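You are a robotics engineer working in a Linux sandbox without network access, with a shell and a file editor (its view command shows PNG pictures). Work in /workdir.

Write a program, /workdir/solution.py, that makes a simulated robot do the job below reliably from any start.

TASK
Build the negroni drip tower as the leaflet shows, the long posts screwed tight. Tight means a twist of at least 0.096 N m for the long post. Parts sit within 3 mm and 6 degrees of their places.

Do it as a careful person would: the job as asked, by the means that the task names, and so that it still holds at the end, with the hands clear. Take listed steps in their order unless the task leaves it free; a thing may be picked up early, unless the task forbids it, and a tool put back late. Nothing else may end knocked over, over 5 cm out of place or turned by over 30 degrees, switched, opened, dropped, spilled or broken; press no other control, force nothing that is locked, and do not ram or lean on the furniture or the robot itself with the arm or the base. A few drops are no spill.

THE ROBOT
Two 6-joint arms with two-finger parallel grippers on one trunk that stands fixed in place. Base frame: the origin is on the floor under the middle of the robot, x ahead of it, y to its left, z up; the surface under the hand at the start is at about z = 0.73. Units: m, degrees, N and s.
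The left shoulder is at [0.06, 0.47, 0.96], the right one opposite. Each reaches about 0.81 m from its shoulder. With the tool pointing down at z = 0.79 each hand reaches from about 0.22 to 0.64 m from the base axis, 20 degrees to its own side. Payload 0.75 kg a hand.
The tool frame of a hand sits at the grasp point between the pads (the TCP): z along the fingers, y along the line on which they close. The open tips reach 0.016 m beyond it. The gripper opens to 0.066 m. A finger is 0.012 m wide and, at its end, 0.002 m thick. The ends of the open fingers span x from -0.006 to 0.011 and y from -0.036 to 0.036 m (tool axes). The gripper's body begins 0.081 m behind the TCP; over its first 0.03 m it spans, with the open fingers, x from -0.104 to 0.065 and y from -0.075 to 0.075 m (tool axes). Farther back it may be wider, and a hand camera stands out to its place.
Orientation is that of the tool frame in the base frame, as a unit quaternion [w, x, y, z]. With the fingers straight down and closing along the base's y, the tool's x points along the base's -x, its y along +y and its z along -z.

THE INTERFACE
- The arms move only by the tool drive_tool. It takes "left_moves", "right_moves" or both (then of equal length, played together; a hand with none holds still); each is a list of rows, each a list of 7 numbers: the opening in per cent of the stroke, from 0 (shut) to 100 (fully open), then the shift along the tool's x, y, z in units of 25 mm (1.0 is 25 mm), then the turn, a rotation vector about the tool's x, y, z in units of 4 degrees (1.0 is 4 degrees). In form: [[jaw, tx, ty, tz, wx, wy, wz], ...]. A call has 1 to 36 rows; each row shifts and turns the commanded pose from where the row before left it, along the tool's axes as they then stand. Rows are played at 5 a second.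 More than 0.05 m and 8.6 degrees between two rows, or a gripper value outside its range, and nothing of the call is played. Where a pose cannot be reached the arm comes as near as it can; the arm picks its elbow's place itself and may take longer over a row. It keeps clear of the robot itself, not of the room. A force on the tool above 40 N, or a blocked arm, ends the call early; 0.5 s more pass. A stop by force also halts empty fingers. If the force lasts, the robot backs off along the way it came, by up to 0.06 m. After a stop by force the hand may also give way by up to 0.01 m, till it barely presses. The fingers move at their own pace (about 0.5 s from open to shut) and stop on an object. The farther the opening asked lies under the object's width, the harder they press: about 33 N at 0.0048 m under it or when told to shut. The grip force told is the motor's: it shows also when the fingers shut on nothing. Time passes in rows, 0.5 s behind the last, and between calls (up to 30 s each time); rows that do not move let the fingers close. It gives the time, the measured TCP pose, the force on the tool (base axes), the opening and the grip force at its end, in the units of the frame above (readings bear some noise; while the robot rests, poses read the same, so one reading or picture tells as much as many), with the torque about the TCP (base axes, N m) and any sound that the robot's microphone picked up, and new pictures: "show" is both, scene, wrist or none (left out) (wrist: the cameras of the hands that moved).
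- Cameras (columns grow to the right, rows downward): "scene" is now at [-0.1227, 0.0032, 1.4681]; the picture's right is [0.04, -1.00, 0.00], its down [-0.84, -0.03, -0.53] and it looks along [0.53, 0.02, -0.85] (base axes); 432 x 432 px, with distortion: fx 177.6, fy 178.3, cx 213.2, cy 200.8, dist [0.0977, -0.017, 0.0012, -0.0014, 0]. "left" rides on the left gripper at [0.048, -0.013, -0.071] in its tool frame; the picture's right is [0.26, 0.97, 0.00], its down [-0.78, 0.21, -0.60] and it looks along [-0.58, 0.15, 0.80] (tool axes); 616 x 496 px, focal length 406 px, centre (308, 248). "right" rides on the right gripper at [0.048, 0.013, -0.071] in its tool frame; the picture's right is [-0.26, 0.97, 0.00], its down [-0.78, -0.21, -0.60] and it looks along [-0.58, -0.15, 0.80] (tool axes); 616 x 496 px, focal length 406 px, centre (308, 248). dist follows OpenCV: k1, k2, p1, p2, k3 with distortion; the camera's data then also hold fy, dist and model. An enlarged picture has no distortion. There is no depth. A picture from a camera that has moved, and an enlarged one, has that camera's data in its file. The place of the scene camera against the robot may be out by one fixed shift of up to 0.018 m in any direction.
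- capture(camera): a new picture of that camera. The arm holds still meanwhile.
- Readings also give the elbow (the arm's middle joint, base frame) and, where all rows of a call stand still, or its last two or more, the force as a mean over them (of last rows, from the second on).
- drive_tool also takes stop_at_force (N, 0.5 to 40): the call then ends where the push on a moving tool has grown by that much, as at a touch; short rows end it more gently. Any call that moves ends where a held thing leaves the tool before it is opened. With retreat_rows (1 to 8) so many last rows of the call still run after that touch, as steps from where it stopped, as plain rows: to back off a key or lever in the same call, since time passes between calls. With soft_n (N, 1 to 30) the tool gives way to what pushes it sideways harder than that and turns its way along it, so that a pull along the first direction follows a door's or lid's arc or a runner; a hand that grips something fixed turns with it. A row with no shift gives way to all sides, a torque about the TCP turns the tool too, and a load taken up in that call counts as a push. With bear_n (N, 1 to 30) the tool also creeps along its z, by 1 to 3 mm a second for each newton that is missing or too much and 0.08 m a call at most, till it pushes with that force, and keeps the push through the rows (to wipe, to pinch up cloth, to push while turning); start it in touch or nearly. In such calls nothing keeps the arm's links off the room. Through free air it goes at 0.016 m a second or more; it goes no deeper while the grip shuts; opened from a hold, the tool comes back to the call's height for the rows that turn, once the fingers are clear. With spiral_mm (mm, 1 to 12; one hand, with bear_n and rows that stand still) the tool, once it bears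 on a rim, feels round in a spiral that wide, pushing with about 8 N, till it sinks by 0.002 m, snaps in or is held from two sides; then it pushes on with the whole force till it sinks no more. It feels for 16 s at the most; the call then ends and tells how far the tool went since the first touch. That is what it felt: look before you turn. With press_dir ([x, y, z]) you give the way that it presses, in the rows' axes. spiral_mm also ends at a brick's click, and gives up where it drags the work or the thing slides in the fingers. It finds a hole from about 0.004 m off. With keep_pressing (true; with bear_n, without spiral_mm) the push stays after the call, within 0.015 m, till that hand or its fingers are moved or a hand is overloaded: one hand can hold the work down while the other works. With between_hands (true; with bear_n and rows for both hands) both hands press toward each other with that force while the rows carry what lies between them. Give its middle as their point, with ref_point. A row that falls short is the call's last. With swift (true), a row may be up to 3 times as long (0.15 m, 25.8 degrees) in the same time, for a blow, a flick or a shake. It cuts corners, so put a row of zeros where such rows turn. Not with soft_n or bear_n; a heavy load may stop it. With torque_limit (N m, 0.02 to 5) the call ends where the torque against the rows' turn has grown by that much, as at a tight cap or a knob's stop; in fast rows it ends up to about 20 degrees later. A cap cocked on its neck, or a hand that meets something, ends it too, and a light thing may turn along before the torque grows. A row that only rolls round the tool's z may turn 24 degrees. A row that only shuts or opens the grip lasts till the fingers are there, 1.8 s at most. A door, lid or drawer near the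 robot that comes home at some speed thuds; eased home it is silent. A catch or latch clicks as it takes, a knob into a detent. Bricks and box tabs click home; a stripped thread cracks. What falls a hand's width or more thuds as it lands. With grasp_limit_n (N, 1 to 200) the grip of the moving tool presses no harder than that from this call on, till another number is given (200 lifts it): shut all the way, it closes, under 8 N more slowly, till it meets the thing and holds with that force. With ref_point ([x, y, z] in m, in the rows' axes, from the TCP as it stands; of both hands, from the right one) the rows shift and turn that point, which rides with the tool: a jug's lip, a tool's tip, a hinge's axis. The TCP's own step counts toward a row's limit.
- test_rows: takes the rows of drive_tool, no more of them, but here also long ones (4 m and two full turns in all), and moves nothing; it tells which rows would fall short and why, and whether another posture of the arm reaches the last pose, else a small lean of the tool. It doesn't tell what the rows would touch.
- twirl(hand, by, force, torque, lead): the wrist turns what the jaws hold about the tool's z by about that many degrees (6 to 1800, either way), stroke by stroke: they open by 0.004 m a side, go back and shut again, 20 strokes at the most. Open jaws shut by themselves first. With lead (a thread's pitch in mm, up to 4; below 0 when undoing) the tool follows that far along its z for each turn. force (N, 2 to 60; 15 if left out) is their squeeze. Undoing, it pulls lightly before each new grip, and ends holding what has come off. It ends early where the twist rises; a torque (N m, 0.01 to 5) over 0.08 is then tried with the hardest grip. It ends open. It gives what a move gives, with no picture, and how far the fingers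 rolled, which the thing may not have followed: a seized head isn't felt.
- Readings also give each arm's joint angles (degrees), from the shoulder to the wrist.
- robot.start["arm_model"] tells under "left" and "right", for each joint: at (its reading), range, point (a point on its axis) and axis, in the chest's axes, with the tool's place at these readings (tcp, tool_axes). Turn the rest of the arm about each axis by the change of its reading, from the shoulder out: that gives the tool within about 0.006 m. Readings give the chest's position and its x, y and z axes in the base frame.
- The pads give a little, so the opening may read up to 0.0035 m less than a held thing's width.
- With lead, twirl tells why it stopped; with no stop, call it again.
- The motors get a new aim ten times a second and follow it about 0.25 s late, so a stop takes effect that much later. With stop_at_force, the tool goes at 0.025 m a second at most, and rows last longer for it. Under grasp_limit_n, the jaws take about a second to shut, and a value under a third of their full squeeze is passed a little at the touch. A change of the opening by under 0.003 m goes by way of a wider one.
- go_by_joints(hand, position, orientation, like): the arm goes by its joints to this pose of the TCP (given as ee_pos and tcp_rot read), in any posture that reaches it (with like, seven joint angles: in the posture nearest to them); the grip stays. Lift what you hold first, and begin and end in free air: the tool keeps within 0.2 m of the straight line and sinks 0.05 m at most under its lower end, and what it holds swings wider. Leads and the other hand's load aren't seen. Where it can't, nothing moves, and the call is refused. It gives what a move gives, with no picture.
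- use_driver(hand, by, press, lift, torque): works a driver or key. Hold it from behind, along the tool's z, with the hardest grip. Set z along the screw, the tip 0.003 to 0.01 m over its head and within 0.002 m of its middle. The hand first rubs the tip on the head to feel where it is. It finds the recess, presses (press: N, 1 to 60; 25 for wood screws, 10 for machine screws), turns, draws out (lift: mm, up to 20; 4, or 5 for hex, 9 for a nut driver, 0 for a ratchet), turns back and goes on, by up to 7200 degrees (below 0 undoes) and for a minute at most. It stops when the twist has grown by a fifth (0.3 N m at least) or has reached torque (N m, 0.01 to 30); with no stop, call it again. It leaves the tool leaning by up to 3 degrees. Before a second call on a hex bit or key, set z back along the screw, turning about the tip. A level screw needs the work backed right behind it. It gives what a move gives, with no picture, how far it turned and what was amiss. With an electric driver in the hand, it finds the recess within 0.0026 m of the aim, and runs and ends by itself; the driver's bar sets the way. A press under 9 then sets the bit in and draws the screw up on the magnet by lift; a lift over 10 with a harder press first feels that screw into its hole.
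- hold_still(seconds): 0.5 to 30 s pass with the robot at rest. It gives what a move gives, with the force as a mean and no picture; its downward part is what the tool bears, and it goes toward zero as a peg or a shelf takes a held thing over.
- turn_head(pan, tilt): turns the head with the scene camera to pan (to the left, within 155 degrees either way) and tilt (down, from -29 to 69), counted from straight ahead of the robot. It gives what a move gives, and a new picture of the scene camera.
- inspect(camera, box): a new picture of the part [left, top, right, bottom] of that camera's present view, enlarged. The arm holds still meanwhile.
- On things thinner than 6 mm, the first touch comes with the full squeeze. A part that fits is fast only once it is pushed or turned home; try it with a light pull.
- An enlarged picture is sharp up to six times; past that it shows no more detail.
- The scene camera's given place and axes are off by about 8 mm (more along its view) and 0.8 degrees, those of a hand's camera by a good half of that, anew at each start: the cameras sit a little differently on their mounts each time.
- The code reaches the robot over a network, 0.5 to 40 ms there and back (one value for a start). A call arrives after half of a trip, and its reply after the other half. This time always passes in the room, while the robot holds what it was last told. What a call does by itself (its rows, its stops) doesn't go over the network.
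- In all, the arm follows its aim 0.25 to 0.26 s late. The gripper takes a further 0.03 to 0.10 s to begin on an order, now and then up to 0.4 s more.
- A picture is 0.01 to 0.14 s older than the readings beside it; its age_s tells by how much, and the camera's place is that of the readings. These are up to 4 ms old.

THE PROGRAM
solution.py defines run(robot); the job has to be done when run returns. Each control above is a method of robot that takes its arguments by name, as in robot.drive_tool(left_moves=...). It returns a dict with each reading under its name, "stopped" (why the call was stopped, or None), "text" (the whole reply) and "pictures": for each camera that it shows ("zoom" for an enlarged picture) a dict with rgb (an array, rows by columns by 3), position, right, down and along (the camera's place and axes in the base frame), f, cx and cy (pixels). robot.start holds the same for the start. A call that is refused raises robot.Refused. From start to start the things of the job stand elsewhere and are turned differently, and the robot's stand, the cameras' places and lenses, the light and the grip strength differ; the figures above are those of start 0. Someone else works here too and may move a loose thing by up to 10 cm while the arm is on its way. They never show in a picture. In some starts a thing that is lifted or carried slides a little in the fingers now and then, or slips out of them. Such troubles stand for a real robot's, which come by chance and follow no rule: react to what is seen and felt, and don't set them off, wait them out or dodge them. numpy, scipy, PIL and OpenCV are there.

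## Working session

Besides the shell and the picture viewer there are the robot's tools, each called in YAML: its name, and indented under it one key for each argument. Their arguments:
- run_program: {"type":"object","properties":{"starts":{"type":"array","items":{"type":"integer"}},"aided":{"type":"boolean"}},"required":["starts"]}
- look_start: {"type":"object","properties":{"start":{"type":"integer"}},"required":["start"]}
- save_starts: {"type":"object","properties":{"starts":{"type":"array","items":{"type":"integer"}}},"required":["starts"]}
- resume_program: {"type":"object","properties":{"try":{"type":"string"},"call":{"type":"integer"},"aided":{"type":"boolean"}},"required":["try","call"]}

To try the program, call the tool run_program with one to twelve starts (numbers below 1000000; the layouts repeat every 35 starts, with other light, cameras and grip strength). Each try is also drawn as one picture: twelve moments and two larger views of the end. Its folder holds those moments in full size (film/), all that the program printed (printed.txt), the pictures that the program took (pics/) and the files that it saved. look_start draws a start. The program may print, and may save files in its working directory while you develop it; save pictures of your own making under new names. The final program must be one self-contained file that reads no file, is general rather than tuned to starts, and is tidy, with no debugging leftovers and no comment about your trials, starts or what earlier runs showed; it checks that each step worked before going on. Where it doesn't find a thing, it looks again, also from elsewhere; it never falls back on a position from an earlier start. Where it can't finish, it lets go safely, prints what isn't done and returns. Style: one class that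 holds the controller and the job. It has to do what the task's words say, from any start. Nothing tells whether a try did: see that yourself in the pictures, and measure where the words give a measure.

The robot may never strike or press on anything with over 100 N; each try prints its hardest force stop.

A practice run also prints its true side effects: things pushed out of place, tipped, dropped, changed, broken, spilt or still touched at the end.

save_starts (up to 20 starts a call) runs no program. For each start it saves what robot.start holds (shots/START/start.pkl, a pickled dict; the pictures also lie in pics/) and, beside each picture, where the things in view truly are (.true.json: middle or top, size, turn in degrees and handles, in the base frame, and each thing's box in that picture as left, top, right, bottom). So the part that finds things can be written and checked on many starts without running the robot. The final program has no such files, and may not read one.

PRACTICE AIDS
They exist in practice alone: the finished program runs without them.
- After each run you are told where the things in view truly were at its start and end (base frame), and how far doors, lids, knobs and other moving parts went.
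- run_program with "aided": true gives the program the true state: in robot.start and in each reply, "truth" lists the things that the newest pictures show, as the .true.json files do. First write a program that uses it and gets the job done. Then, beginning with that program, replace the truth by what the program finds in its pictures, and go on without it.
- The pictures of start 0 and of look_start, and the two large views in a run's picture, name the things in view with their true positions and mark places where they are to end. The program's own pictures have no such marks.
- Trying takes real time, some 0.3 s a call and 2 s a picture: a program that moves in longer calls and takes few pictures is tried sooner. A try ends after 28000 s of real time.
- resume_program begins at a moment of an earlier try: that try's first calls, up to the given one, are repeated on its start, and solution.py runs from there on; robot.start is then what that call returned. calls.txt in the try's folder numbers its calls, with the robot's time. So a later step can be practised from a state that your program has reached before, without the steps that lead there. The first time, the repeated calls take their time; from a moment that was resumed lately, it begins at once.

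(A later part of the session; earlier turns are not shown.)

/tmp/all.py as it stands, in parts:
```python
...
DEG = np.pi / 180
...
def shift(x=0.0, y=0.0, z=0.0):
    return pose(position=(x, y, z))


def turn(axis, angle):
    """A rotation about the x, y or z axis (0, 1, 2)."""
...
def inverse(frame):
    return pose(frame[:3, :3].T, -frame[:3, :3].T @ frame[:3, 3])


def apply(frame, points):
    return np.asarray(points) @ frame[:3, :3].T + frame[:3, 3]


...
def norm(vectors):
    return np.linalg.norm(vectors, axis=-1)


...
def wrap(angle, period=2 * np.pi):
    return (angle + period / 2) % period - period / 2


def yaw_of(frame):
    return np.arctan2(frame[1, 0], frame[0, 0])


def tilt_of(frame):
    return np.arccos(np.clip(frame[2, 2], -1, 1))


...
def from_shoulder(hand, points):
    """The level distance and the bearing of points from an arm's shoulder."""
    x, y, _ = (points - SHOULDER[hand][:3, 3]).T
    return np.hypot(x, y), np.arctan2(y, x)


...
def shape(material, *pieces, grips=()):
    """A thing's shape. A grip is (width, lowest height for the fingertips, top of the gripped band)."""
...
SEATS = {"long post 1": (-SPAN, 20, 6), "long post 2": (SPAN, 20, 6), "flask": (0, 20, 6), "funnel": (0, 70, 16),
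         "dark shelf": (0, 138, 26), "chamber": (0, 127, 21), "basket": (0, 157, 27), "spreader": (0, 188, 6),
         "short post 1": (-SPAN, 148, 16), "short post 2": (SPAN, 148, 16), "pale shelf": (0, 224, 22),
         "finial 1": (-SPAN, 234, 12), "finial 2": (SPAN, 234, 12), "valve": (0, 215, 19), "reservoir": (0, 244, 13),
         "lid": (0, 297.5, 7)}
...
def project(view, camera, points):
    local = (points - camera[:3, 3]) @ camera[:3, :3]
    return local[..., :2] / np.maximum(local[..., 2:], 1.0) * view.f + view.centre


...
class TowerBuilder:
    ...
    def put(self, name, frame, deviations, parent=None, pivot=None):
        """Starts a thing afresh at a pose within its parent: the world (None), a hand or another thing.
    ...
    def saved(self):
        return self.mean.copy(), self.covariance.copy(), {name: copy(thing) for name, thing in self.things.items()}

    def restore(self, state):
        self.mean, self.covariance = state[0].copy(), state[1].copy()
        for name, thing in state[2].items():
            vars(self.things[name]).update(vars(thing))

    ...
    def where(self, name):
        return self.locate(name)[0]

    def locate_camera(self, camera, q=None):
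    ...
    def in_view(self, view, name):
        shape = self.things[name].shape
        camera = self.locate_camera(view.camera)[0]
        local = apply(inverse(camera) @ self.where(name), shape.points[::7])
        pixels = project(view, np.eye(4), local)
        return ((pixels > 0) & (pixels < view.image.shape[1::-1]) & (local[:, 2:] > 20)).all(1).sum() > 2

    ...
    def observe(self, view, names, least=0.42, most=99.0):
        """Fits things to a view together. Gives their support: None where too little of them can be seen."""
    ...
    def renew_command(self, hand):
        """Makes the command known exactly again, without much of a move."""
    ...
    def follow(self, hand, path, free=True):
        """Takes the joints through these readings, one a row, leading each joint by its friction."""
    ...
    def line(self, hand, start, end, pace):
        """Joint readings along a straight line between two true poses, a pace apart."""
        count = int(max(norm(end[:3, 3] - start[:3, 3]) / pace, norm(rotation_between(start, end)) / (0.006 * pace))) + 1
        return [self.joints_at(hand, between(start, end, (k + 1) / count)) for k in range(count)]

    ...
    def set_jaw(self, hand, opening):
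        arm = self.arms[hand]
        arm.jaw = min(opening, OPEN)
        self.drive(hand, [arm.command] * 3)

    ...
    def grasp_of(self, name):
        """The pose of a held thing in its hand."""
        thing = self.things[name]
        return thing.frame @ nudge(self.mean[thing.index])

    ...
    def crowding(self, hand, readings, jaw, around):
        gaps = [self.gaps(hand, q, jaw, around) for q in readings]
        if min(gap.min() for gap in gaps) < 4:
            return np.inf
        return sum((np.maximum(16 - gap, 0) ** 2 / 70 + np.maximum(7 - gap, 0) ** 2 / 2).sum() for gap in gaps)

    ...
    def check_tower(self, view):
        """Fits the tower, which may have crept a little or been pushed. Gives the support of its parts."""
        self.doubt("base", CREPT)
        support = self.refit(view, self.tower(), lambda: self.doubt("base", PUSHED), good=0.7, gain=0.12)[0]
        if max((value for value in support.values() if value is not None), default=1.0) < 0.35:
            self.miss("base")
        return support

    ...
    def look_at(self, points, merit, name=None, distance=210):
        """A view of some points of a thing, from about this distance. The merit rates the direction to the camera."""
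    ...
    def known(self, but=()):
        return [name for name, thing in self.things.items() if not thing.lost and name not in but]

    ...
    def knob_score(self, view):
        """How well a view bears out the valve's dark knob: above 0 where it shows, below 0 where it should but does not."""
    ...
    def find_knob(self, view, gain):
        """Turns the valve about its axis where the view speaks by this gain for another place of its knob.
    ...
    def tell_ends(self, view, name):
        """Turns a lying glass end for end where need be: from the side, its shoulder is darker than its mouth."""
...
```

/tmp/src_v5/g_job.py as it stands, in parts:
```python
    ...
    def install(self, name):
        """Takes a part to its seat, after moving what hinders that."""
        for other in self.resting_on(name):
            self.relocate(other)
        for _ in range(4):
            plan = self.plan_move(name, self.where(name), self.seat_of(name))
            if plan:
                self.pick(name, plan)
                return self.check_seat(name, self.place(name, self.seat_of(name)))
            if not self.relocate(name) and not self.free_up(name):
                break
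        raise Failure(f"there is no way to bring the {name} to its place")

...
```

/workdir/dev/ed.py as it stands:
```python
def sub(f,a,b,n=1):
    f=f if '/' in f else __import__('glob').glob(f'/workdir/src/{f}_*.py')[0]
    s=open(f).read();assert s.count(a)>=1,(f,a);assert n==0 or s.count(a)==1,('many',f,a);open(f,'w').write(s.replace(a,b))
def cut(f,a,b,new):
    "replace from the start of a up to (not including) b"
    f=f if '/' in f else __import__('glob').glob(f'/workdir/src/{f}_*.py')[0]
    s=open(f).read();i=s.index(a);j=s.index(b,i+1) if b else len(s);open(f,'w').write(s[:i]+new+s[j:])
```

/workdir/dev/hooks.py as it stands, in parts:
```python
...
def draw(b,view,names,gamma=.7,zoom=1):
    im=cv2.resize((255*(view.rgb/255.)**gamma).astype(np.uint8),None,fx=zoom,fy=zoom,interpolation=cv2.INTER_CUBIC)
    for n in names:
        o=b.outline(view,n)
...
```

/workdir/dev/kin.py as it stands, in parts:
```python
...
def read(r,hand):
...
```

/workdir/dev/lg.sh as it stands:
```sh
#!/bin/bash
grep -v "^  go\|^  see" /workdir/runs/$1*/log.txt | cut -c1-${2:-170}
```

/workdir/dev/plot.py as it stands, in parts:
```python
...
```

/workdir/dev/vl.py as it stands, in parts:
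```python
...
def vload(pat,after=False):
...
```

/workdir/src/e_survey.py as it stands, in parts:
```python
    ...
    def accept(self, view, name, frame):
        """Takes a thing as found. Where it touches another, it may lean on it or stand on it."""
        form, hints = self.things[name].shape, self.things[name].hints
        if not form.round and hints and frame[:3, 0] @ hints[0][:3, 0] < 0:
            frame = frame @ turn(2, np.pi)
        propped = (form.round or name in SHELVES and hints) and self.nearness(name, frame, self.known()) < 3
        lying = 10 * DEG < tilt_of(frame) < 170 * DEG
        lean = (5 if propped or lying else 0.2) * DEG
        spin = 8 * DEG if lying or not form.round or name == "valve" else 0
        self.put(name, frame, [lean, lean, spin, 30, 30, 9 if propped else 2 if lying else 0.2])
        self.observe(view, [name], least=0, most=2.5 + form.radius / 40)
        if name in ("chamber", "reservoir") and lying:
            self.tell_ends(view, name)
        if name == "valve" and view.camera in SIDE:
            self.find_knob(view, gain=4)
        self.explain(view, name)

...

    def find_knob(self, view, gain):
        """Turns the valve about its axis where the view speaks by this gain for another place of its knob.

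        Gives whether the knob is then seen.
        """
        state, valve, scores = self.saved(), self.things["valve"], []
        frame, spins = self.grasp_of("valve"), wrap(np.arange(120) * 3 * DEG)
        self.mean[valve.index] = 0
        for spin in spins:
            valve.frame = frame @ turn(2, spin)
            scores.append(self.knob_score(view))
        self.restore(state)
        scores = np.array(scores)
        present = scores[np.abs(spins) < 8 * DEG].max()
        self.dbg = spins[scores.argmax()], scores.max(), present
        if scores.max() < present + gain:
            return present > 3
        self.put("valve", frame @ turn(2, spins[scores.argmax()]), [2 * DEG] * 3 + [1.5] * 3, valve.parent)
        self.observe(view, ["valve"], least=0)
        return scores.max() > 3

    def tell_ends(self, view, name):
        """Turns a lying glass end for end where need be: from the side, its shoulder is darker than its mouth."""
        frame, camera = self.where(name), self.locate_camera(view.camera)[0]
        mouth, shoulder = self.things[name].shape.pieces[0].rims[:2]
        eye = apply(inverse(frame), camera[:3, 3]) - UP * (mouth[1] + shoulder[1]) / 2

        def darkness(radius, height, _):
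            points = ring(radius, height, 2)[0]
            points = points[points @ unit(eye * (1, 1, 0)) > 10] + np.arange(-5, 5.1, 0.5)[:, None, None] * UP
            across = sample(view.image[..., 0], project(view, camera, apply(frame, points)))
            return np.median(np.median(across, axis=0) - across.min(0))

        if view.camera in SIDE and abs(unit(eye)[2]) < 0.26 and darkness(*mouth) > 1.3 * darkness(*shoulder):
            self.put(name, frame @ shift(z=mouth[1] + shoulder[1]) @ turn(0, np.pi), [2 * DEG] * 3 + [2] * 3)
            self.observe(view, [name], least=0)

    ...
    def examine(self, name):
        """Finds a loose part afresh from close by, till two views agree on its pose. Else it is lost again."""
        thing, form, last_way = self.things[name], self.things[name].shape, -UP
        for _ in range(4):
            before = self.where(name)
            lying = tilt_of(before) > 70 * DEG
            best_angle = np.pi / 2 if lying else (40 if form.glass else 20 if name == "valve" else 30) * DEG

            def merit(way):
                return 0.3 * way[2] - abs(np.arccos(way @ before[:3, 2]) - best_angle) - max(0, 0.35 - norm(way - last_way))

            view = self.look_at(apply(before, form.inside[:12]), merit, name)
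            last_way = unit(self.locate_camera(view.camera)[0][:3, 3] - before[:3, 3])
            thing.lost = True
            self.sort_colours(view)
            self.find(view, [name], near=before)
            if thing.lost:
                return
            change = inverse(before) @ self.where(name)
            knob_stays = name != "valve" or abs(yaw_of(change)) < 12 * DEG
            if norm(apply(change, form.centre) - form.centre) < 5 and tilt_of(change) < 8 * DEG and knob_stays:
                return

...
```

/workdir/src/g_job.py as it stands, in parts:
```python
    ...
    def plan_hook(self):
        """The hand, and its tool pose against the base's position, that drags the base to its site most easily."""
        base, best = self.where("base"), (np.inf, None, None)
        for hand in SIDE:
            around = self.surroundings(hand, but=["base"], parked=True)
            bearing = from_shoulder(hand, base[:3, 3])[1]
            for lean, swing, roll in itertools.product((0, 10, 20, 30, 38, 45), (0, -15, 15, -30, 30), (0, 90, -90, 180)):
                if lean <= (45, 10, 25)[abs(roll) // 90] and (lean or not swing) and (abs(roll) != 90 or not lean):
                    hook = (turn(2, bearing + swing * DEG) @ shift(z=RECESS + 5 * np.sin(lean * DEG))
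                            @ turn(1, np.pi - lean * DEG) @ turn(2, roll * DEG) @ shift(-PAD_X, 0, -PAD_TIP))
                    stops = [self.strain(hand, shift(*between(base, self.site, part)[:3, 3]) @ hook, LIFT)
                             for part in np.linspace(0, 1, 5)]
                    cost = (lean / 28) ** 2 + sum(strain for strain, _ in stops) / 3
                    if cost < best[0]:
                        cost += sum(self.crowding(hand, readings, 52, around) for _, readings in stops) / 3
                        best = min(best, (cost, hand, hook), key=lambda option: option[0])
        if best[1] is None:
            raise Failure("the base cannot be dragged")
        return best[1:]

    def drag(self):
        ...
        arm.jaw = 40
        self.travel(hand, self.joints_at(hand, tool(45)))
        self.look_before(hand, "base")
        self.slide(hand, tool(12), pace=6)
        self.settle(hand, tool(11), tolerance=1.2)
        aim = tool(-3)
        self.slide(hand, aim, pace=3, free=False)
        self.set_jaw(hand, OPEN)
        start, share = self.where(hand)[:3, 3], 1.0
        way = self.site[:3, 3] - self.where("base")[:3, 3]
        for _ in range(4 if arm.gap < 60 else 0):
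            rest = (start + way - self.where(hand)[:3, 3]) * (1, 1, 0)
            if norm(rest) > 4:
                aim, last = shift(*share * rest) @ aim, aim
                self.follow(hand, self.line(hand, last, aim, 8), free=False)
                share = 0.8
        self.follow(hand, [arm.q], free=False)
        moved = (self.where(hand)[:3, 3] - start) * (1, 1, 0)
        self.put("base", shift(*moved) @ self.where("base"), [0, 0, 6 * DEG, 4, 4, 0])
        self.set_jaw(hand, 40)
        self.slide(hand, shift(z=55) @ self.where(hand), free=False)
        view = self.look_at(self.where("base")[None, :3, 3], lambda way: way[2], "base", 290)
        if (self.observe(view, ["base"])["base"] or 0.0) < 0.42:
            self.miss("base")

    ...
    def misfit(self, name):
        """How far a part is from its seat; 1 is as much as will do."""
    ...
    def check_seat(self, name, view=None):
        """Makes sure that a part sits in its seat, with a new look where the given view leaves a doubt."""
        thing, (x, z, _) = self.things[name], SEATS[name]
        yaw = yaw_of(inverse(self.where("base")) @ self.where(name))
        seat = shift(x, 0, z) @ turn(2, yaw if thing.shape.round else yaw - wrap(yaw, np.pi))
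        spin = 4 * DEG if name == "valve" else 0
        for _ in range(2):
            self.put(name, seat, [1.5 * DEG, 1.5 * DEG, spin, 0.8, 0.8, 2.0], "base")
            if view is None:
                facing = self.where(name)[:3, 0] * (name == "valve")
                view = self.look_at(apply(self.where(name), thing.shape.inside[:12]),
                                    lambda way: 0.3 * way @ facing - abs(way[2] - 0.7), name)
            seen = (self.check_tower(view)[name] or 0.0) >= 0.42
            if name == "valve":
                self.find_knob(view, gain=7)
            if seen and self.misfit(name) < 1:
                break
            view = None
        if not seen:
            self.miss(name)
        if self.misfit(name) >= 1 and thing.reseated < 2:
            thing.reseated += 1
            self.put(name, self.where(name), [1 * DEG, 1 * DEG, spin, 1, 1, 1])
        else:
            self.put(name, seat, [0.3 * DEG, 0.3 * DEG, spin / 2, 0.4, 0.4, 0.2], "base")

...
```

View /tmp/b.png

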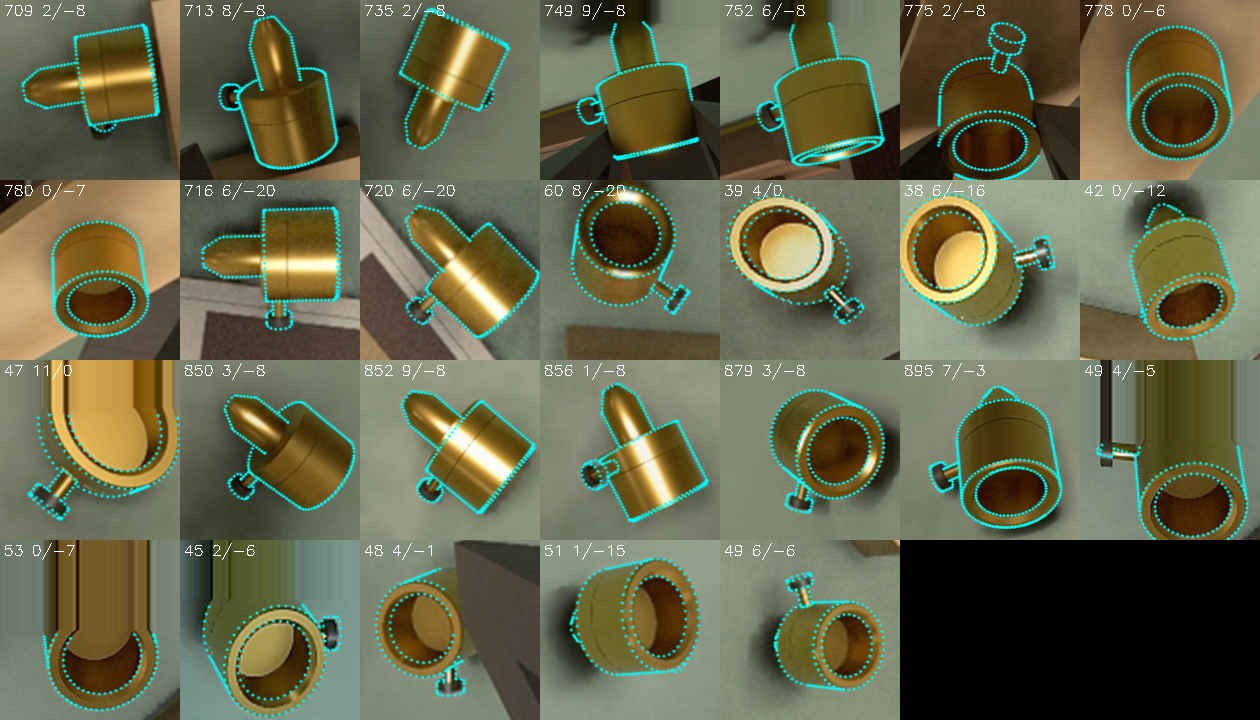

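```bash
cd /workdir && export OMP_NUM_THREADS=1 && python3 - <<'E'
exec(open('dev/ed.py').read())
cut('e','    def find_knob(self, view, gain):','    def tell_ends(','''    def find_knob(self, view, gain):
        """Turns the valve about its axis where a view speaks by this gain for another place of its knob."""
        state, valve, scores = self.saved(), self.things["valve"], []
        frame, spins = self.grasp_of("valve"), wrap(np.arange(120) * 3 * DEG)
        self.mean[valve.index] = 0
        for spin in spins:
            valve.frame = frame @ turn(2, spin)
            knob_way = self.where("valve")[:3, 0]
            raised = tilt_of(self.where("valve")) > 45 * DEG and knob_way[2] > 0
            scores.append(self.knob_score(view) - 3 * raised + 0.2 * knob_way @ self.locate_camera(view.camera)[0][:3, 2])
        self.restore(state)
        if max(scores) > np.array(scores)[np.abs(spins) < 5 * DEG].max() + gain:
            self.put("valve", frame @ turn(2, spins[np.argmax(scores)]), [2 * DEG] * 3 + [1.5] * 3, valve.parent)
            self.observe(view, ["valve"], least=0)

''')
sub('e','self.find_knob(view, gain=4)','self.find_knob(view, gain=2)')
sub('e','''        for _ in range(4):
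            before = self.where(name)''','''        for _ in range(6 if name == "valve" else 4):
            before = self.where(name)''')
sub('e','''(40 if form.glass else 20 if name == "valve" else 30) * DEG''','''(40 if form.glass else 30) * DEG''')
sub('e','''                return 0.3 * way[2] - abs(np.arccos(way @ before[:3, 2]) - best_angle) - max(0, 0.35 - norm(way - last_way))
''','''                return (0.3 * way[2] - abs(np.arccos(way @ before[:3, 2]) - best_angle) - max(0, 0.35 - norm(way - last_way))
                        + 0.5 * (name == "valve") * way @ before[:3, 0])
''')
sub('e','''            knob_stays = name != "valve" or abs(yaw_of(change)) < 12 * DEG
''','''            knob_stays = name != "valve" or abs(yaw_of(change)) < 12 * DEG and self.knob_score(view) > 2.5
''')
cut('g','        thing, (x, z, _) = self.things[name], SEATS[name]\n        yaw =','        if not seen:','''        thing, (x, z, _) = self.things[name], SEATS[name]
        spin = 4 * DEG if name == "valve" else 0
        for attempt in range(5):
            yaw = yaw_of(inverse(self.where("base")) @ self.where(name))
            seat = shift(x, 0, z) @ turn(2, yaw if thing.shape.round else yaw - wrap(yaw, np.pi))
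            self.put(name, seat, [1.5 * DEG, 1.5 * DEG, spin, 0.8, 0.8, 2.0], "base")
            if view is None:
                facing = self.where(name)[:3, 0] * (name == "valve")
                view = self.look_at(apply(self.where(name), thing.shape.inside[:12]),
                                    lambda way: 0.5 * way @ facing - abs(way[2] - 0.75), name)
            seen = (self.check_tower(view)[name] or 0.0) >= 0.42
            if name == "valve" and attempt:
                self.find_knob(view, gain=4)
            if (name != "valve" or self.knob_score(view) > 2.5) and (attempt or seen and self.misfit(name) < 1):
                break
            view = None
''')
sub('g','thing.reseated < 2','thing.reseated < 3')
E
sed -n '/def check_seat/,/def install/p' src/g_job.py; dev/lg.sh 037_start14 190 | sed -n '/label/,$p' | head -90
```

```text
    def check_seat(self, name, view=None):
        """Makes sure that a part sits in its seat, with a new look where the given view leaves a doubt."""
        thing, (x, z, _) = self.things[name], SEATS[name]
        spin = 4 * DEG if name == "valve" else 0
        for attempt in range(5):
            yaw = yaw_of(inverse(self.where("base")) @ self.where(name))
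            seat = shift(x, 0, z) @ turn(2, yaw if thing.shape.round else yaw - wrap(yaw, np.pi))
            self.put(name, seat, [1.5 * DEG, 1.5 * DEG, spin, 0.8, 0.8, 2.0], "base")
            if view is None:
                facing = self.where(name)[:3, 0] * (name == "valve")
                view = self.look_at(apply(self.where(name), thing.shape.inside[:12]),
                                    lambda way: 0.5 * way @ facing - abs(way[2] - 0.75), name)
            seen = (self.check_tower(view)[name] or 0.0) >= 0.42
            if name == "valve" and attempt:
                self.find_knob(view, gain=4)
            if (name != "valve" or self.knob_score(view) > 2.5) and (attempt or seen and self.misfit(name) < 1):
                break
            view = None
        if not seen:
            self.miss(name)
        if self.misfit(name) >= 1 and thing.reseated < 3:
            thing.reseated += 1
            self.put(name, self.where(name), [1 * DEG, 1 * DEG, spin, 1, 1, 1])
        else:
            self.put(name, seat, [0.3 * DEG, 0.3 * DEG, spin / 2, 0.4, 0.4, 0.2], "base")

    def install(self, name):
  label 1 base [349 123 743] err[ 5 -2  0] t0/0 dyaw-1.0
left off [ 0.47 -0.03 -0.39 -0.06 -0.92  0.27] stand [0.02 0.29] [ 3.87 -0.15  0.67] mount [-0.2  -0.05 -0.01] [-3.73 -1.86  2.92]
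right off [-0.31 -0.13  0.04 -0.72  1.86 -3.08] stand [-0.17  0.13] [6.76 1.65 0.63] mount [-0.08 -0.02 -0.09] [ 2.07 -2.32 -5.04]
scene [-0.1  -0.13  1.32] [-5.3   3.95 -3.05]
  site [349.4 122.9 729.7 y-0 t0.1] [344.0 80.0 729.7 y-0 t0.1]
relocate['finial 1'] call 96 t=339.0 cpu=98
  held left tilt 10 gap 16.7 cost 5
!! DROP finial 1 [524.8 380.5 792.8 y44 t0.1]
!! call 107 relocate['finial 1'] Failure injected drop ['relocate', 'set_aside', 'place', 'hover', 'travel', 'follow', 'follow', 'drive']
withdraw[] call 107 t=376.5 cpu=108
survey[] call 111 t=385.5 cpu=108
  find_all 122 missing []
  ex 124 finial 1 [517 373 743] err[ 8 -3  0] t0/0
  find_all 124 missing []
scan[2] call 124 t=396.7 cpu=113
work[] call 124 t=396.7 cpu=113
  site [349.4 122.8 729.7 y-0 t0.1] [344.0 80.0 729.7 y-0 t0.1]
relocate['lid'] call 124 t=396.7 cpu=118
  held left tilt 0 gap 12.6 cost 0
!! DROP lid [336.4 50.3 820.3 y8 t1.5]
!! call 137 relocate['lid'] Failure injected drop ['relocate', 'set_aside', 'place', 'hover', 'travel', 'follow', 'follow', 'drive']
withdraw[] call 137 t=427.1 cpu=120
survey[] call 142 t=439.0 cpu=121
  find_all 153 missing []
  ex 155 lid [337 -90 741] err[ 4 -1 -2] t1/0
  find_all 155 missing []
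scan[2] call 155 t=452.5 cpu=125
work[] call 155 t=452.5 cpu=125
  site [349.4 122.8 729.7 y-0 t0.1] [344.0 80.0 729.7 y-0 t0.1]
drag[] call 155 t=452.5 cpu=130
  CALL 163 drive_tool | stopped in row 5 (left hand): the force on the tool passed its limit at 40 N (the readings are from after the stop); the commanded pose is now the measured one | left
!! call 163 drag[] Failure the left arm was stopped: stopped in row 5 (left hand): the force on the tool passed its limit at 40 N (the readings are from after the stop); the commanded pose i
withdraw[] call 163 t=487.1 cpu=131
survey[] call 168 t=506.1 cpu=131
  find_all 179 missing ['base']
  find_all 179 missing ['base']
scan[2] call 179 t=None cpu=139
  find_all 181 missing ['base']
  find_all 183 missing ['base']
  find_all 195 missing ['base']
  find_all 195 missing ['base']
scan[8] call 195 t=None cpu=159
  find_all 197 missing ['base']
  find_all 199 missing ['base']
  find_all 201 missing ['base']
  find_all 203 missing ['base']
  find_all 205 missing ['base']
  CALL 206 drive_tool | stopped in row 8 (left hand): the force on the tool passed its limit at 40 N (the readings are from after the stop); the commanded pose is now the measured one | left
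!! call 206 scan[8] Failure the left arm was stopped: stopped in row 8 (left hand): the force on the tool passed its limit at 40 N (the readings are from after the stop); the commanded pose 
withdraw[] call 206 t=599.4 cpu=182
survey[] call 210 t=610.8 cpu=182
  find_all 221 missing []
  find_all 221 missing []
scan[2] call 221 t=None cpu=191
work[] call 221 t=None cpu=191
  site [329.5 112.2 730.0 y-13 t0.1] [358.0 52.0 730.0 y-13 t0.1]
relocate['chamber'] call 221 t=None cpu=196
  held left tilt 20 gap 46.1 cost 2
  lower 238 chamber 0.1
  ex 243 chamber [481 561 758] err[ 9 -3  0] t1/0
relocate['finial 2'] call 243 t=676.0 cpu=205
  held left tilt 10 gap 16.6 cost 6
  slid 254 finial 2 [-0.0 -0.1 21.7 y120 t168.4]
  lower 260 finial 2 -1.0
drag[] call 263 t=730.0 cpu=215
  CALL 269 drive_tool | stopped in row 3 (left hand): the force on the tool passed its limit at 40 N (the readings are from after the stop); the commanded pose is now the measured one | left
!! call 269 drag[] Failure the left arm was stopped: stopped in row 3 (left hand): the force on the tool passed its limit at 40 N (the readings are from after the stop); the commanded pose i
withdraw[] call 269 t=747.2 cpu=216
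survey[] call 275 t=766.5 cpu=216
  find_all 286 missing ['base']
  find_all 286 missing ['base']
scan[2] call 286 t=None cpu=224
  find_all 288 missing []
work[] call 288 t=783.2 cpu=230
  site [476.7 -27.0 730.0 y-95 t0.0] [316.0 24.0 730.0 y-95 t0.0]
relocate['spreader'] call 288 t=783.2 cpu=240
  held right tilt 0 gap 45.4 cost 2
  lower 305 spreader 0.1
relocate['lid'] call 308 t=841.6 cpu=243
  CALL 310 drive_tool | None | left joints allow a turn about the tool's z of: [180.0, -170.0] | heard: thud | stops so far: 3, the hardest at 40 N
  held left tilt 20 gap 12.4 cost 3
  slid 318 lid [-0.3 0.4 32.3 y120 t160.4]
  lower 324 lid -0.6
drag[] call 327 t=888.8 cpu=245
!! call 331 drag[] Failure the base is not where it was ['drag', 'look_before', 'miss']
withdraw[] call 331 t=907.3 cpu=246
survey[] call 336 t=920.6 cpu=246
  find_all 347 missing []
  ex 349 pale shelf [467 365 748] err[ 8 -4 -1] t1/0 dyaw0.0
  ex 351 dark shelf [436 402 755] err[ 8 -3 -1] t9/10 dyaw-0.5
```

```bash
cd /workdir && export OMP_NUM_THREADS=1 && sed -n '/^drag.. call 155/,/^withdraw.. call 163/p' runs/037_start14/log.txt | cut -c1-250; sed -n '/^withdraw.. call 163/,/find_all 179/p' runs/037_start14/log.txt | cut -c1-200 | head -20; cat dev/ov.py | head -20
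```

```text
drag[] call 155 t=452.5 cpu=130
  go 156 r 33 q [ -5 -21 114   0  87   0] err [1.25 1.12 0.12] 0.43 F [5.6 0.4 1.2] gap 66.1
  go 157 l 35 q [50 31 94  0 55  0] err [1.06 0.88 0.09] 0.42 F [-4.5  5.4  2.4] gap 40.0
  see 158 left base:0.85/0.8
  see 158 left longblock:0.31/0.0 chamber:0.36/0.0
  go 159 l 6 q [50 35 95  0 51  0] err [0.1  1.33 0.5 ] 0.14 F [-0.1  0.1  2.3] gap 40.0
  go 160 l 1 q [50 35 95  0 51  0] err [ 0.89 -0.47  1.01] 0.15 F [-4.6  5.6  2.6] gap 40.0
  go 161 l 6 q [50 37 95  0 49  0] err [-0.35 -1.41  4.26] 0.47 F [-2.7  2.4 13.5] gap 40.0
  CALL 163 drive_tool | stopped in row 5 (left hand): the force on the tool passed its limit at 40 N (the readings are from after the stop); the commanded pose is now the measured one | left joints allow a turn about the tool's z of: [170.0, -170.0] 
!! call 163 drag[] Failure the left arm was stopped: stopped in row 5 (left hand): the force on the tool passed its limit at 40 N (the readings are from after the stop); the commanded pose is now the measured one ['drag', 'follow', 'follow', 'drive',
withdraw[] call 163 t=487.1 cpu=131
withdraw[] call 163 t=487.1 cpu=131
  go 167 l 9 q [50 32 91  0 60  0] err [ -6.05   6.2  -14.98] 2.31 F [  2.7  -2.9 -18. ] gap 48.4
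  go 168 l 35 q [ -5 -21 114   0  87   0] err [-0.25 -1.72 -4.88] 1.64 F [ 8.3  0.7 -9.2] gap 48.4
survey[] call 168 t=506.1 cpu=131
  see 179 scene base:0.00/0.0
  see 179 scene longpost1:0.97/0.0
  see 179 scene longpost2:0.98/0.0
  see 179 scene flask:0.44/0.0
  see 179 scene funnel:0.83/0.0
  see 179 scene darkshelf:0.84/0.0
  see 179 scene chamber:0.53/0.0
  see 179 scene basket:0.61/0.0
  see 179 scene spreader:0.89/0.0
  see 179 scene shortpost1:0.91/0.0
  see 179 scene shortpost2:0.96/0.0
  see 179 scene paleshelf:0.87/0.0
  see 179 scene finial1:0.92/0.1
  see 179 scene finial2:0.88/0.0
  see 179 scene valve:0.77/0.0
  see 179 scene reservoir:0.53/0.0
# ov.py RUN_START call[b] ... : overlays after (or b: before) the fit -> /tmp/b.png
exec(open('/workdir/dev/vl.py').read())
from plot import grid
ims=[]
for k in sys.argv[2:]:
    b,v=vload(f"{sys.argv[1]}/vw/{int(k.rstrip('br')):04d}*.pkl",k[-1] not in 'br')
    im=draw(b,v,[n for n in b.known() if b.in_view(v,n) and k[-1]!='r']);cv2.putText(im,k,(5,18),0,.6,(255,255,0),2);ims.append(im)
grid(ims,3 if len(ims)!=4 else 2)
```

```bash
cd /workdir && export OMP_NUM_THREADS=1 && python3 - <<'E'
exec(open('/workdir/dev/vl.py').read())
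b,v=vload('037_start14/vw/0158.pkl',True);a=draw(b,v,[n for n in b.known() if b.in_view(v,n)])
b,v=vload('037_start14/vw/0179_pano.pkl');p=v.rgb;u=project(v,b.locate_camera('scene')[0],np.array([330,150,760.]));p=cv2.getRectSubPix(p,(700,496),tuple(u))
cv2.imwrite('/tmp/b.png',np.hstack([a,p])[...,::-1])
E
```

```text
(no output)
```

View /tmp/b.png

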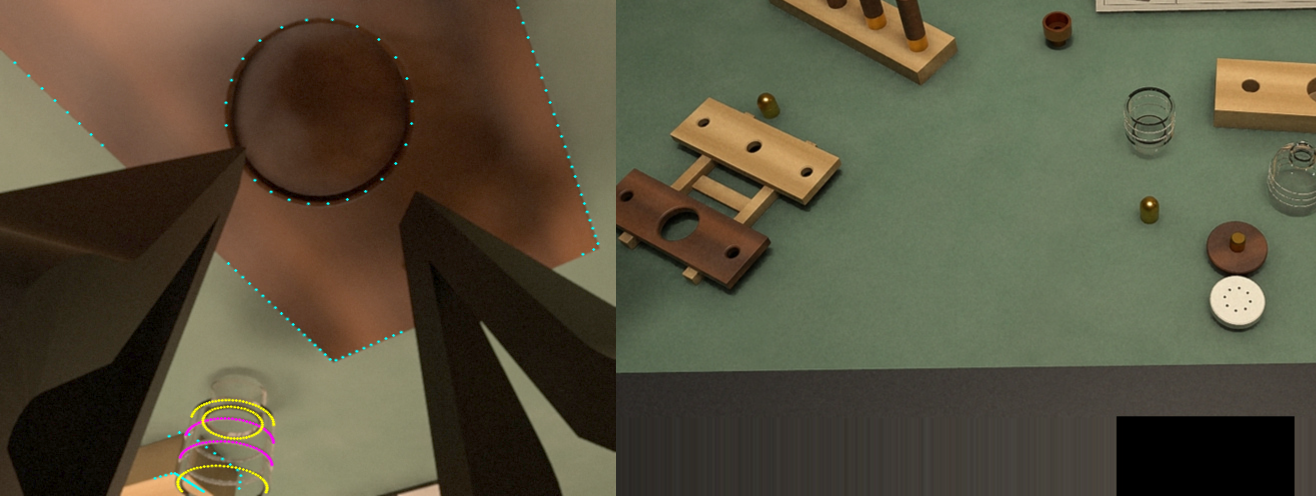

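```bash
cd /workdir && for s in 11 12 13 16 17 18 1; do echo == $s; sed -n '/^drag/,/dragged/p' runs/037_start$s/log.txt | grep "go\|dragged" | tail -9 | head -9 | cut -c1-130 | sed -n '1,5p;9p'; done; grep -n "^163\|^ *163\|^ *162" -A0 runs/037_start14/calls.txt | cut -c1-200
```

```text
== 11
  go 144 l 1 q [42 55 58 -2 48 -2] err [ 0.42 -0.23 -0.49] 0.13 F [ 1.6 -1.4 -4.2] gap 39.9
  go 145 l 5 q [42 56 58 -2 46 -2] err [ 2.16 -1.24  4.28] 0.69 F [-6.9  5.9  6.4] gap 39.7
  go 147 l 24 q [ 60  39  94 -15  29  27] err [20.88  8.4   4.93] 1.44 F [11.5 -5.9 -5.5] gap 49.4
  go 148 l 3 q [ 62  39  95 -16  30  30] err [35.34 16.5   5.25] 2.30 F [10.9  3.5  7.4] gap 49.4
  go 149 l 3 q [ 64  39  95 -18  30  33] err [32.15 14.63  5.3 ] 2.05 F [4.7 9.9 7.4] gap 49.4
  dragged base [345  38 743] err[4 5 0] t0/0 dyaw0.6 site [344.0 38.0 729.7 y56 t0.1]
== 12
  go 182 r 5 q [ 39  55  62   4  48 -21] err [0.54 0.54 4.02] 0.24 F [-1.2 -0.3  5.8] gap 40.0
  go 184 r 25 q [60 47 79 -6 38  7] err [ 30.15 -15.74   5.97] 1.53 F [ 9.1  2.8 -3.9] gap 49.5
  go 185 r 4 q [63 47 79 -8 38 11] err [ 31.69 -14.35   6.33] 2.14 F [  3.3 -10.9   6.9] gap 49.8
  go 186 r 1 q [64 47 79 -9 38 12] err [ 37.47 -16.29   6.51] 2.51 F [11.2 -1.   6.4] gap 49.8
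  go 187 r 1 q [64 46 79 -9 38 14] err [ 43.22 -18.32   6.59] 2.62 F [13.6  1.4  6. ] gap 49.8
  dragged base [365  23 743] err[9 8 0] t0/0 dyaw0.9 site [358.0 24.0 729.6 y5 t0.1]
== 13
  go 96 l 6 q [40 60 50 -1 62 -2] err [-1.05 -0.4   3.5 ] 0.23 F [-8.   7.1  9.7] gap 40.0
  go 98 l 21 q [54 38 93 -5 40 15] err [21.86 11.21  5.43] 2.40 F [13.2 -5.9  0.1] gap 47.7
  go 99 l 3 q [56 38 94 -6 40 18] err [27.24 14.87  5.57] 3.29 F [12.4 -1.6  0.4] gap 47.9
  go 100 l 2 q [58 38 95 -6 40 19] err [34.97 19.64  5.68] 3.21 F [11.9  4.4  7.2] gap 48.1
  go 101 l 2 q [59 38 95 -6 40 20] err [40.22 23.78  5.99] 3.50 F [12.5  5.4  9.6] gap 48.2
  dragged base [351  84 743] err[-8  1  0] t0/0 dyaw0.0 site [344.0 80.0 729.8 y7 t0.1]
== 16
  go 139 l 5 q [45 54 62  0 41  3] err [ 0.39 -0.11  3.84] 0.32 F [-5.6  5.2  9. ] gap 39.5
  go 141 l 20 q [ 60  41  89 -10  29  26] err [23.57 12.29  5.7 ] 2.73 F [12.  -6.1 -3.2] gap 48.4
  go 142 l 3 q [ 62  41  89 -12  29  29] err [39.86 21.13  5.87] 3.51 F [ 4.2 12.9  6.4] gap 48.9
  go 143 l 3 q [ 65  41  89 -13  30  32] err [31.66 13.47  6.5 ] 2.79 F [2.5 9.5 7.6] gap 49.4
  go 144 l 1 q [ 64  41  90 -13  29  32] err [28.26  9.27  6.68] 2.89 F [10.9 -5.9  8.6] gap 49.7
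  dragged base [355   5 743] err[ 7 -2  0] t0/0 dyaw-0.0 site [358.0 10.0 729.9 y156 t0.1]
== 17
  go 153 l 5 q [43 55 58  1 57 -4] err [ 0.27 -0.95  3.56] 0.66 F [ 0.8 -0.5  7.5] gap 39.7
  go 155 l 24 q [61 39 92 -4 41 18] err [29.66 11.93  4.99] 2.86 F [12.2 -5.7  0.5] gap 48.8
  go 156 l 4 q [64 39 92 -5 41 22] err [32.05 13.46  5.12] 3.33 F [12.2 -4.  -0.5] gap 48.8
  go 157 l 1 q [65 39 92 -5 41 23] err [38.08 17.04  5.24] 4.43 F [9.6 6.1 8.2] gap 49.0
  go 158 l 1 q [66 39 92 -5 41 24] err [43.1  20.61  5.27] 4.82 F [9.3 7.4 7.3] gap 49.0
  dragged base [324  42 743] err[13 -1  0] t0/0 dyaw-0.6 site [316.0 38.0 730.0 y89 t0.1]
== 18
  go 105 l 5 q [ 37  67  40 -13  46  23] err [ 0.52 -0.25  4.17] 0.09 F [-10.5   8.4   4.7] gap 39.6
  go 107 l 35 q [ 63  36 106 -54  27  89] err [24.46  9.06  6.96] 2.81 F [12.4 -6.1 -3.3] gap 48.3
  go 108 l 3 q [ 65  36 106 -55  28  92] err [30.88 13.06  7.72] 3.91 F [13.1 -2.  -0.8] gap 49.2
  go 109 l 2 q [ 67  36 106 -54  29  93] err [36.4  16.66  8.04] 4.28 F [12.4  2.   4.7] gap 49.7
  go 110 l 1 q [ 68  36 106 -54  30  93] err [29.   12.06  8.37] 3.37 F [8.8 3.3 8.3] gap 49.9
  dragged base [339  77 742] err[-1  9 -1] t0/0 dyaw0.6 site [344.0 80.0 729.5 y-0 t0.1]
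== 1
  go 164 l 5 q [ 44  51  67   1  51 -14] err [ 1.78 -0.82  3.84] 0.43 F [-9.3  9.2  7.1] gap 39.8
  go 166 l 22 q [62 38 95 -3 36  6] err [23.08  7.92  5.79] 2.31 F [12.2 -6.4 -2.4] gap 49.3
  go 167 l 3 q [64 38 95 -3 36  9] err [25.35  7.77  6.17] 2.59 F [10.9 -4.7 -2.7] gap 49.4
  go 168 l 1 q [65 37 95 -4 36 10] err [30.66  9.1   6.12] 2.66 F [11.5  0.2  6.9] gap 49.4
  go 169 l 1 q [66 37 96 -4 36 11] err [35.9  10.45  6.17] 2.77 F [12.9 -1.   5.9] gap 49.4
  dragged base [296  39 743] err[-12  -6   0] t0/0 dyaw-0.5 site [288.0 38.0 729.6 y91 t0.2]
162:162 485.7 s drive_tool
163:163 487.1 s drive_tool
```

```bash
cd /workdir && export OMP_NUM_THREADS=1 && python3 - <<'E'
exec(open('dev/ed.py').read())
sub('g','''        """The hand, and its tool pose against the base's position, that drags the base to its site most easily."""''','''        """The hand, and its tool pose against the base's position, that drags the base to its site most easily.

        Pulling is easier than pushing, under which the soft arm leans on the base.
        """''')
sub('g','''            bearing = from_shoulder(hand, base[:3, 3])[1]
            for lean, swing''','''            distance, bearing = from_shoulder(hand, base[:3, 3])
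            pushing = np.clip(from_shoulder(hand, self.site[:3, 3])[0] - distance, 0, 20) / 2
            for lean, swing''')
sub('g','''cost = (lean / 28) ** 2 + sum(strain for strain, _ in stops) / 3
                    if cost < best[0]:
                        cost += sum(self.crowding(hand, readings, 52''','''cost = pushing + (lean / 28) ** 2 + sum(strain for strain, _ in stops) / 3
                    if cost < best[0]:
                        cost += sum(self.crowding(hand, readings, 52''')
cut('g','''        start, share = self.where(hand)[:3, 3], 1.0''','''        moved = (self.where(hand)''','''        start, share = self.where(hand)[:3, 3], 1.0
        way = self.site[:3, 3] - self.where("base")[:3, 3]
        relief = np.clip(from_shoulder(hand, start + way)[0] - from_shoulder(hand, start)[0] + 8, 0, 14)
        aim = shift(z=relief) @ aim
        try:
            for _ in range(4 if arm.gap < 60 else 0):
                rest = (start + way - self.where(hand)[:3, 3]) * (1, 1, 0)
                if norm(rest) > 4:
                    aim, last = shift(*share * rest) @ aim, aim
                    self.follow(hand, self.line(hand, last, aim, 8), free=False)
                    share = 0.8
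            self.follow(hand, [arm.q], free=False)
        except Failure:
            self.set_jaw(hand, 40)
            self.renew_command(hand)
''')
E
sed -n '/def drag/,/def bring_base/p' src/g_job.py | tail -14; dev/lg.sh 037_start1/ 170 | sed -n '/screw_in..long post 2/,$p' | head -40
```

```text
                    share = 0.8
            self.follow(hand, [arm.q], free=False)
        except Failure:
            self.set_jaw(hand, 40)
            self.renew_command(hand)
        moved = (self.where(hand)[:3, 3] - start) * (1, 1, 0)
        self.put("base", shift(*moved) @ self.where("base"), [0, 0, 6 * DEG, 4, 4, 0])
        self.set_jaw(hand, 40)
        self.slide(hand, shift(z=55) @ self.where(hand), free=False)
        view = self.look_at(self.where("base")[None, :3, 3], lambda way: way[2], "base", 290)
        if (self.observe(view, ["base"])["base"] or 0.0) < 0.42:
            self.miss("base")

    def bring_base(self):grep: /workdir/runs/037_start1/*/log.txt: No such file or directory
```

```bash
cd /workdir && grep -v "^  go\|^  see" runs/037_start1/log.txt | cut -c1-150 | sed -n '/screw_in..long post 2/,$p' | grep -v "find_all\|^scan\|^work\|^withdraw" | head -42; grep END runs/037_start1/log.txt | cut -c1-80; grep OFF runs/037_start1/log.txt | cut -c1-200
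```

```text
screw_in['long post 2'] call 320 t=883.0 cpu=182
  CALL 353 drive_tool | stopped in row 19 (left hand): the torque grew by the amount asked; the commanded pose is now the measured one | left joints a
  roll 10 twist 0.164 sq 21 gap 19.7
  roll 10 twist 0.048 sq 21 gap 19.7
  roll 10 twist 0.155 sq 21 gap 19.7
  roll 10 twist 0.151 sq 21 gap 19.7
  roll 10 twist 0.114 sq 21 gap 19.7
  roll 10 twist 0.236 sq 21 gap 19.7
install['flask'] call 374 t=982.5 cpu=184
  held right tilt 0 gap 23.2 cost 1
!! DROP flask [402.4 -74.8 808.3 y5 t5.3]
!! call 388 install['flask'] Failure injected drop ['install', 'place', 'hover', 'travel', 'follow', 'follow', 'drive']
survey[] call 393 t=1027.8 cpu=186
  ex 407 flask [484   1 763] err[-11  -8   0] t180/180
relocate['flask'] call 407 t=1060.8 cpu=212
install['flask'] call 407 t=1060.8 cpu=231
relocate['flask'] call 407 t=1060.8 cpu=231
push['flask'] call 407 t=1060.8 cpu=247
survey[] call 414 t=1108.5 cpu=254
  ex 430 flask [457 107 763] err[-11  -7   0] t180/180
relocate['flask'] call 430 t=1149.3 cpu=274
push['flask'] call 430 t=1149.3 cpu=284
survey[] call 442 t=1203.4 cpu=291
  ex 456 flask [439 178 763] err[-11  -7  -3] t180/179 (old)
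relocate['flask'] call 456 t=1236.5 cpu=310
push['flask'] call 456 t=1236.5 cpu=319
!! call 456 install['flask'] Failure there is no way to bring the flask to its place ['install']
survey[] call 460 t=1259.2 cpu=320
relocate['flask'] call 471 t=None cpu=322
install['flask'] call 471 t=None cpu=333
relocate['flask'] call 471 t=None cpu=333
push['flask'] call 471 t=None cpu=342
!! call 471 install['flask'] Failure there is no way to bring the flask to its place ['install']
survey[] call 472 t=1285.0 cpu=343
relocate['flask'] call 483 t=None cpu=345
install['flask'] call 483 t=None cpu=357
relocate['flask'] call 483 t=None cpu=357
push['flask'] call 483 t=None cpu=366
!! call 483 install['flask'] Failure there is no way to bring the flask to its place ['install']
survey[] call 484 t=1311.2 cpu=367
relocate['flask'] call 495 t=None cpu=369
install['flask'] call 495 t=None cpu=381
END calls 592 pics 275 cpu 587 wall 1782 undone ['flask', 'funnel', 'dark shelf'
OFF ['finial[  54  180 -234] t0 y0(old)', 'short post[-179  322 -126] t0 y0(old)', 'finial[-472  154 -234] t0 y0(old)', 'short post[-120  333 -126] t0 y0(old)', 'dark shelf[-252   28 -124] t0 y44(old)
```

```bash
cd /workdir && ls && wc -l src/*.py && cat dev/mk.sh && cat dev/j1.py && cat dev/j2.py
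```

```text
__pycache__
dev
pano
pics
runs
shots
solution.py
src
start0
   435 src/a_geometry.py
   415 src/b_sight.py
   196 src/c_motion.py
   312 src/d_hands.py
   410 src/e_survey.py
   182 src/f_plans.py
   323 src/g_job.py
     4 src/z_run.py
  2277 total
#!/bin/bash
# usage: mk.sh main.py  -> solution.py with dev hooks
cd /workdir; cat src/[a-y]_*.py dev/hooks.py dev/$1 > solution.py; python3 -m py_compile solution.py
def run(robot):
    b=Dev(Spy(robot));t0=time.time()
    try: b.build()
    except Exception: say(traceback.format_exc());print(traceback.format_exc()[-400:])
    finish(b,t0)
MOST_TROUBLES=14
class Clumsy(Dev):
    def grip(s,name,hand):
        super().grip(name,hand)
        s.fuse=int(s.dice.integers(3,42)) if name not in s.dropped and s.dice.random()<.25 else None
        s.dropped.append(name)
    def drive(s,hand,commands,**k):
        a=s.arms[hand]
        if a.held and s.fuse is not None and not k:
            if s.fuse<len(commands)-1:
                n,s.fuse=s.fuse,None
                if n: super().drive(hand,commands[:n])
                say('!! DROP',a.held,ps(s.where(a.held)));a.jaw=min(a.width+7,OPEN);super().drive(hand,commands[n:n+2]);s.set_jaw(hand,0)
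                raise Failure('injected drop')
            s.fuse-=len(commands)
        return super().drive(hand,commands,**k)
def run(robot):
    b=Clumsy(Spy(robot));t0=time.time();b.dice=np.random.default_rng(int(abs(robot.start['left_ee_pos'][0]*1e5+robot.start['right_ee_pos'][1]*1e4)));b.dropped=[];b.fuse=None
    try: b.build()
    except Exception: say(traceback.format_exc());print(traceback.format_exc()[-400:])
    finish(b,t0)
```

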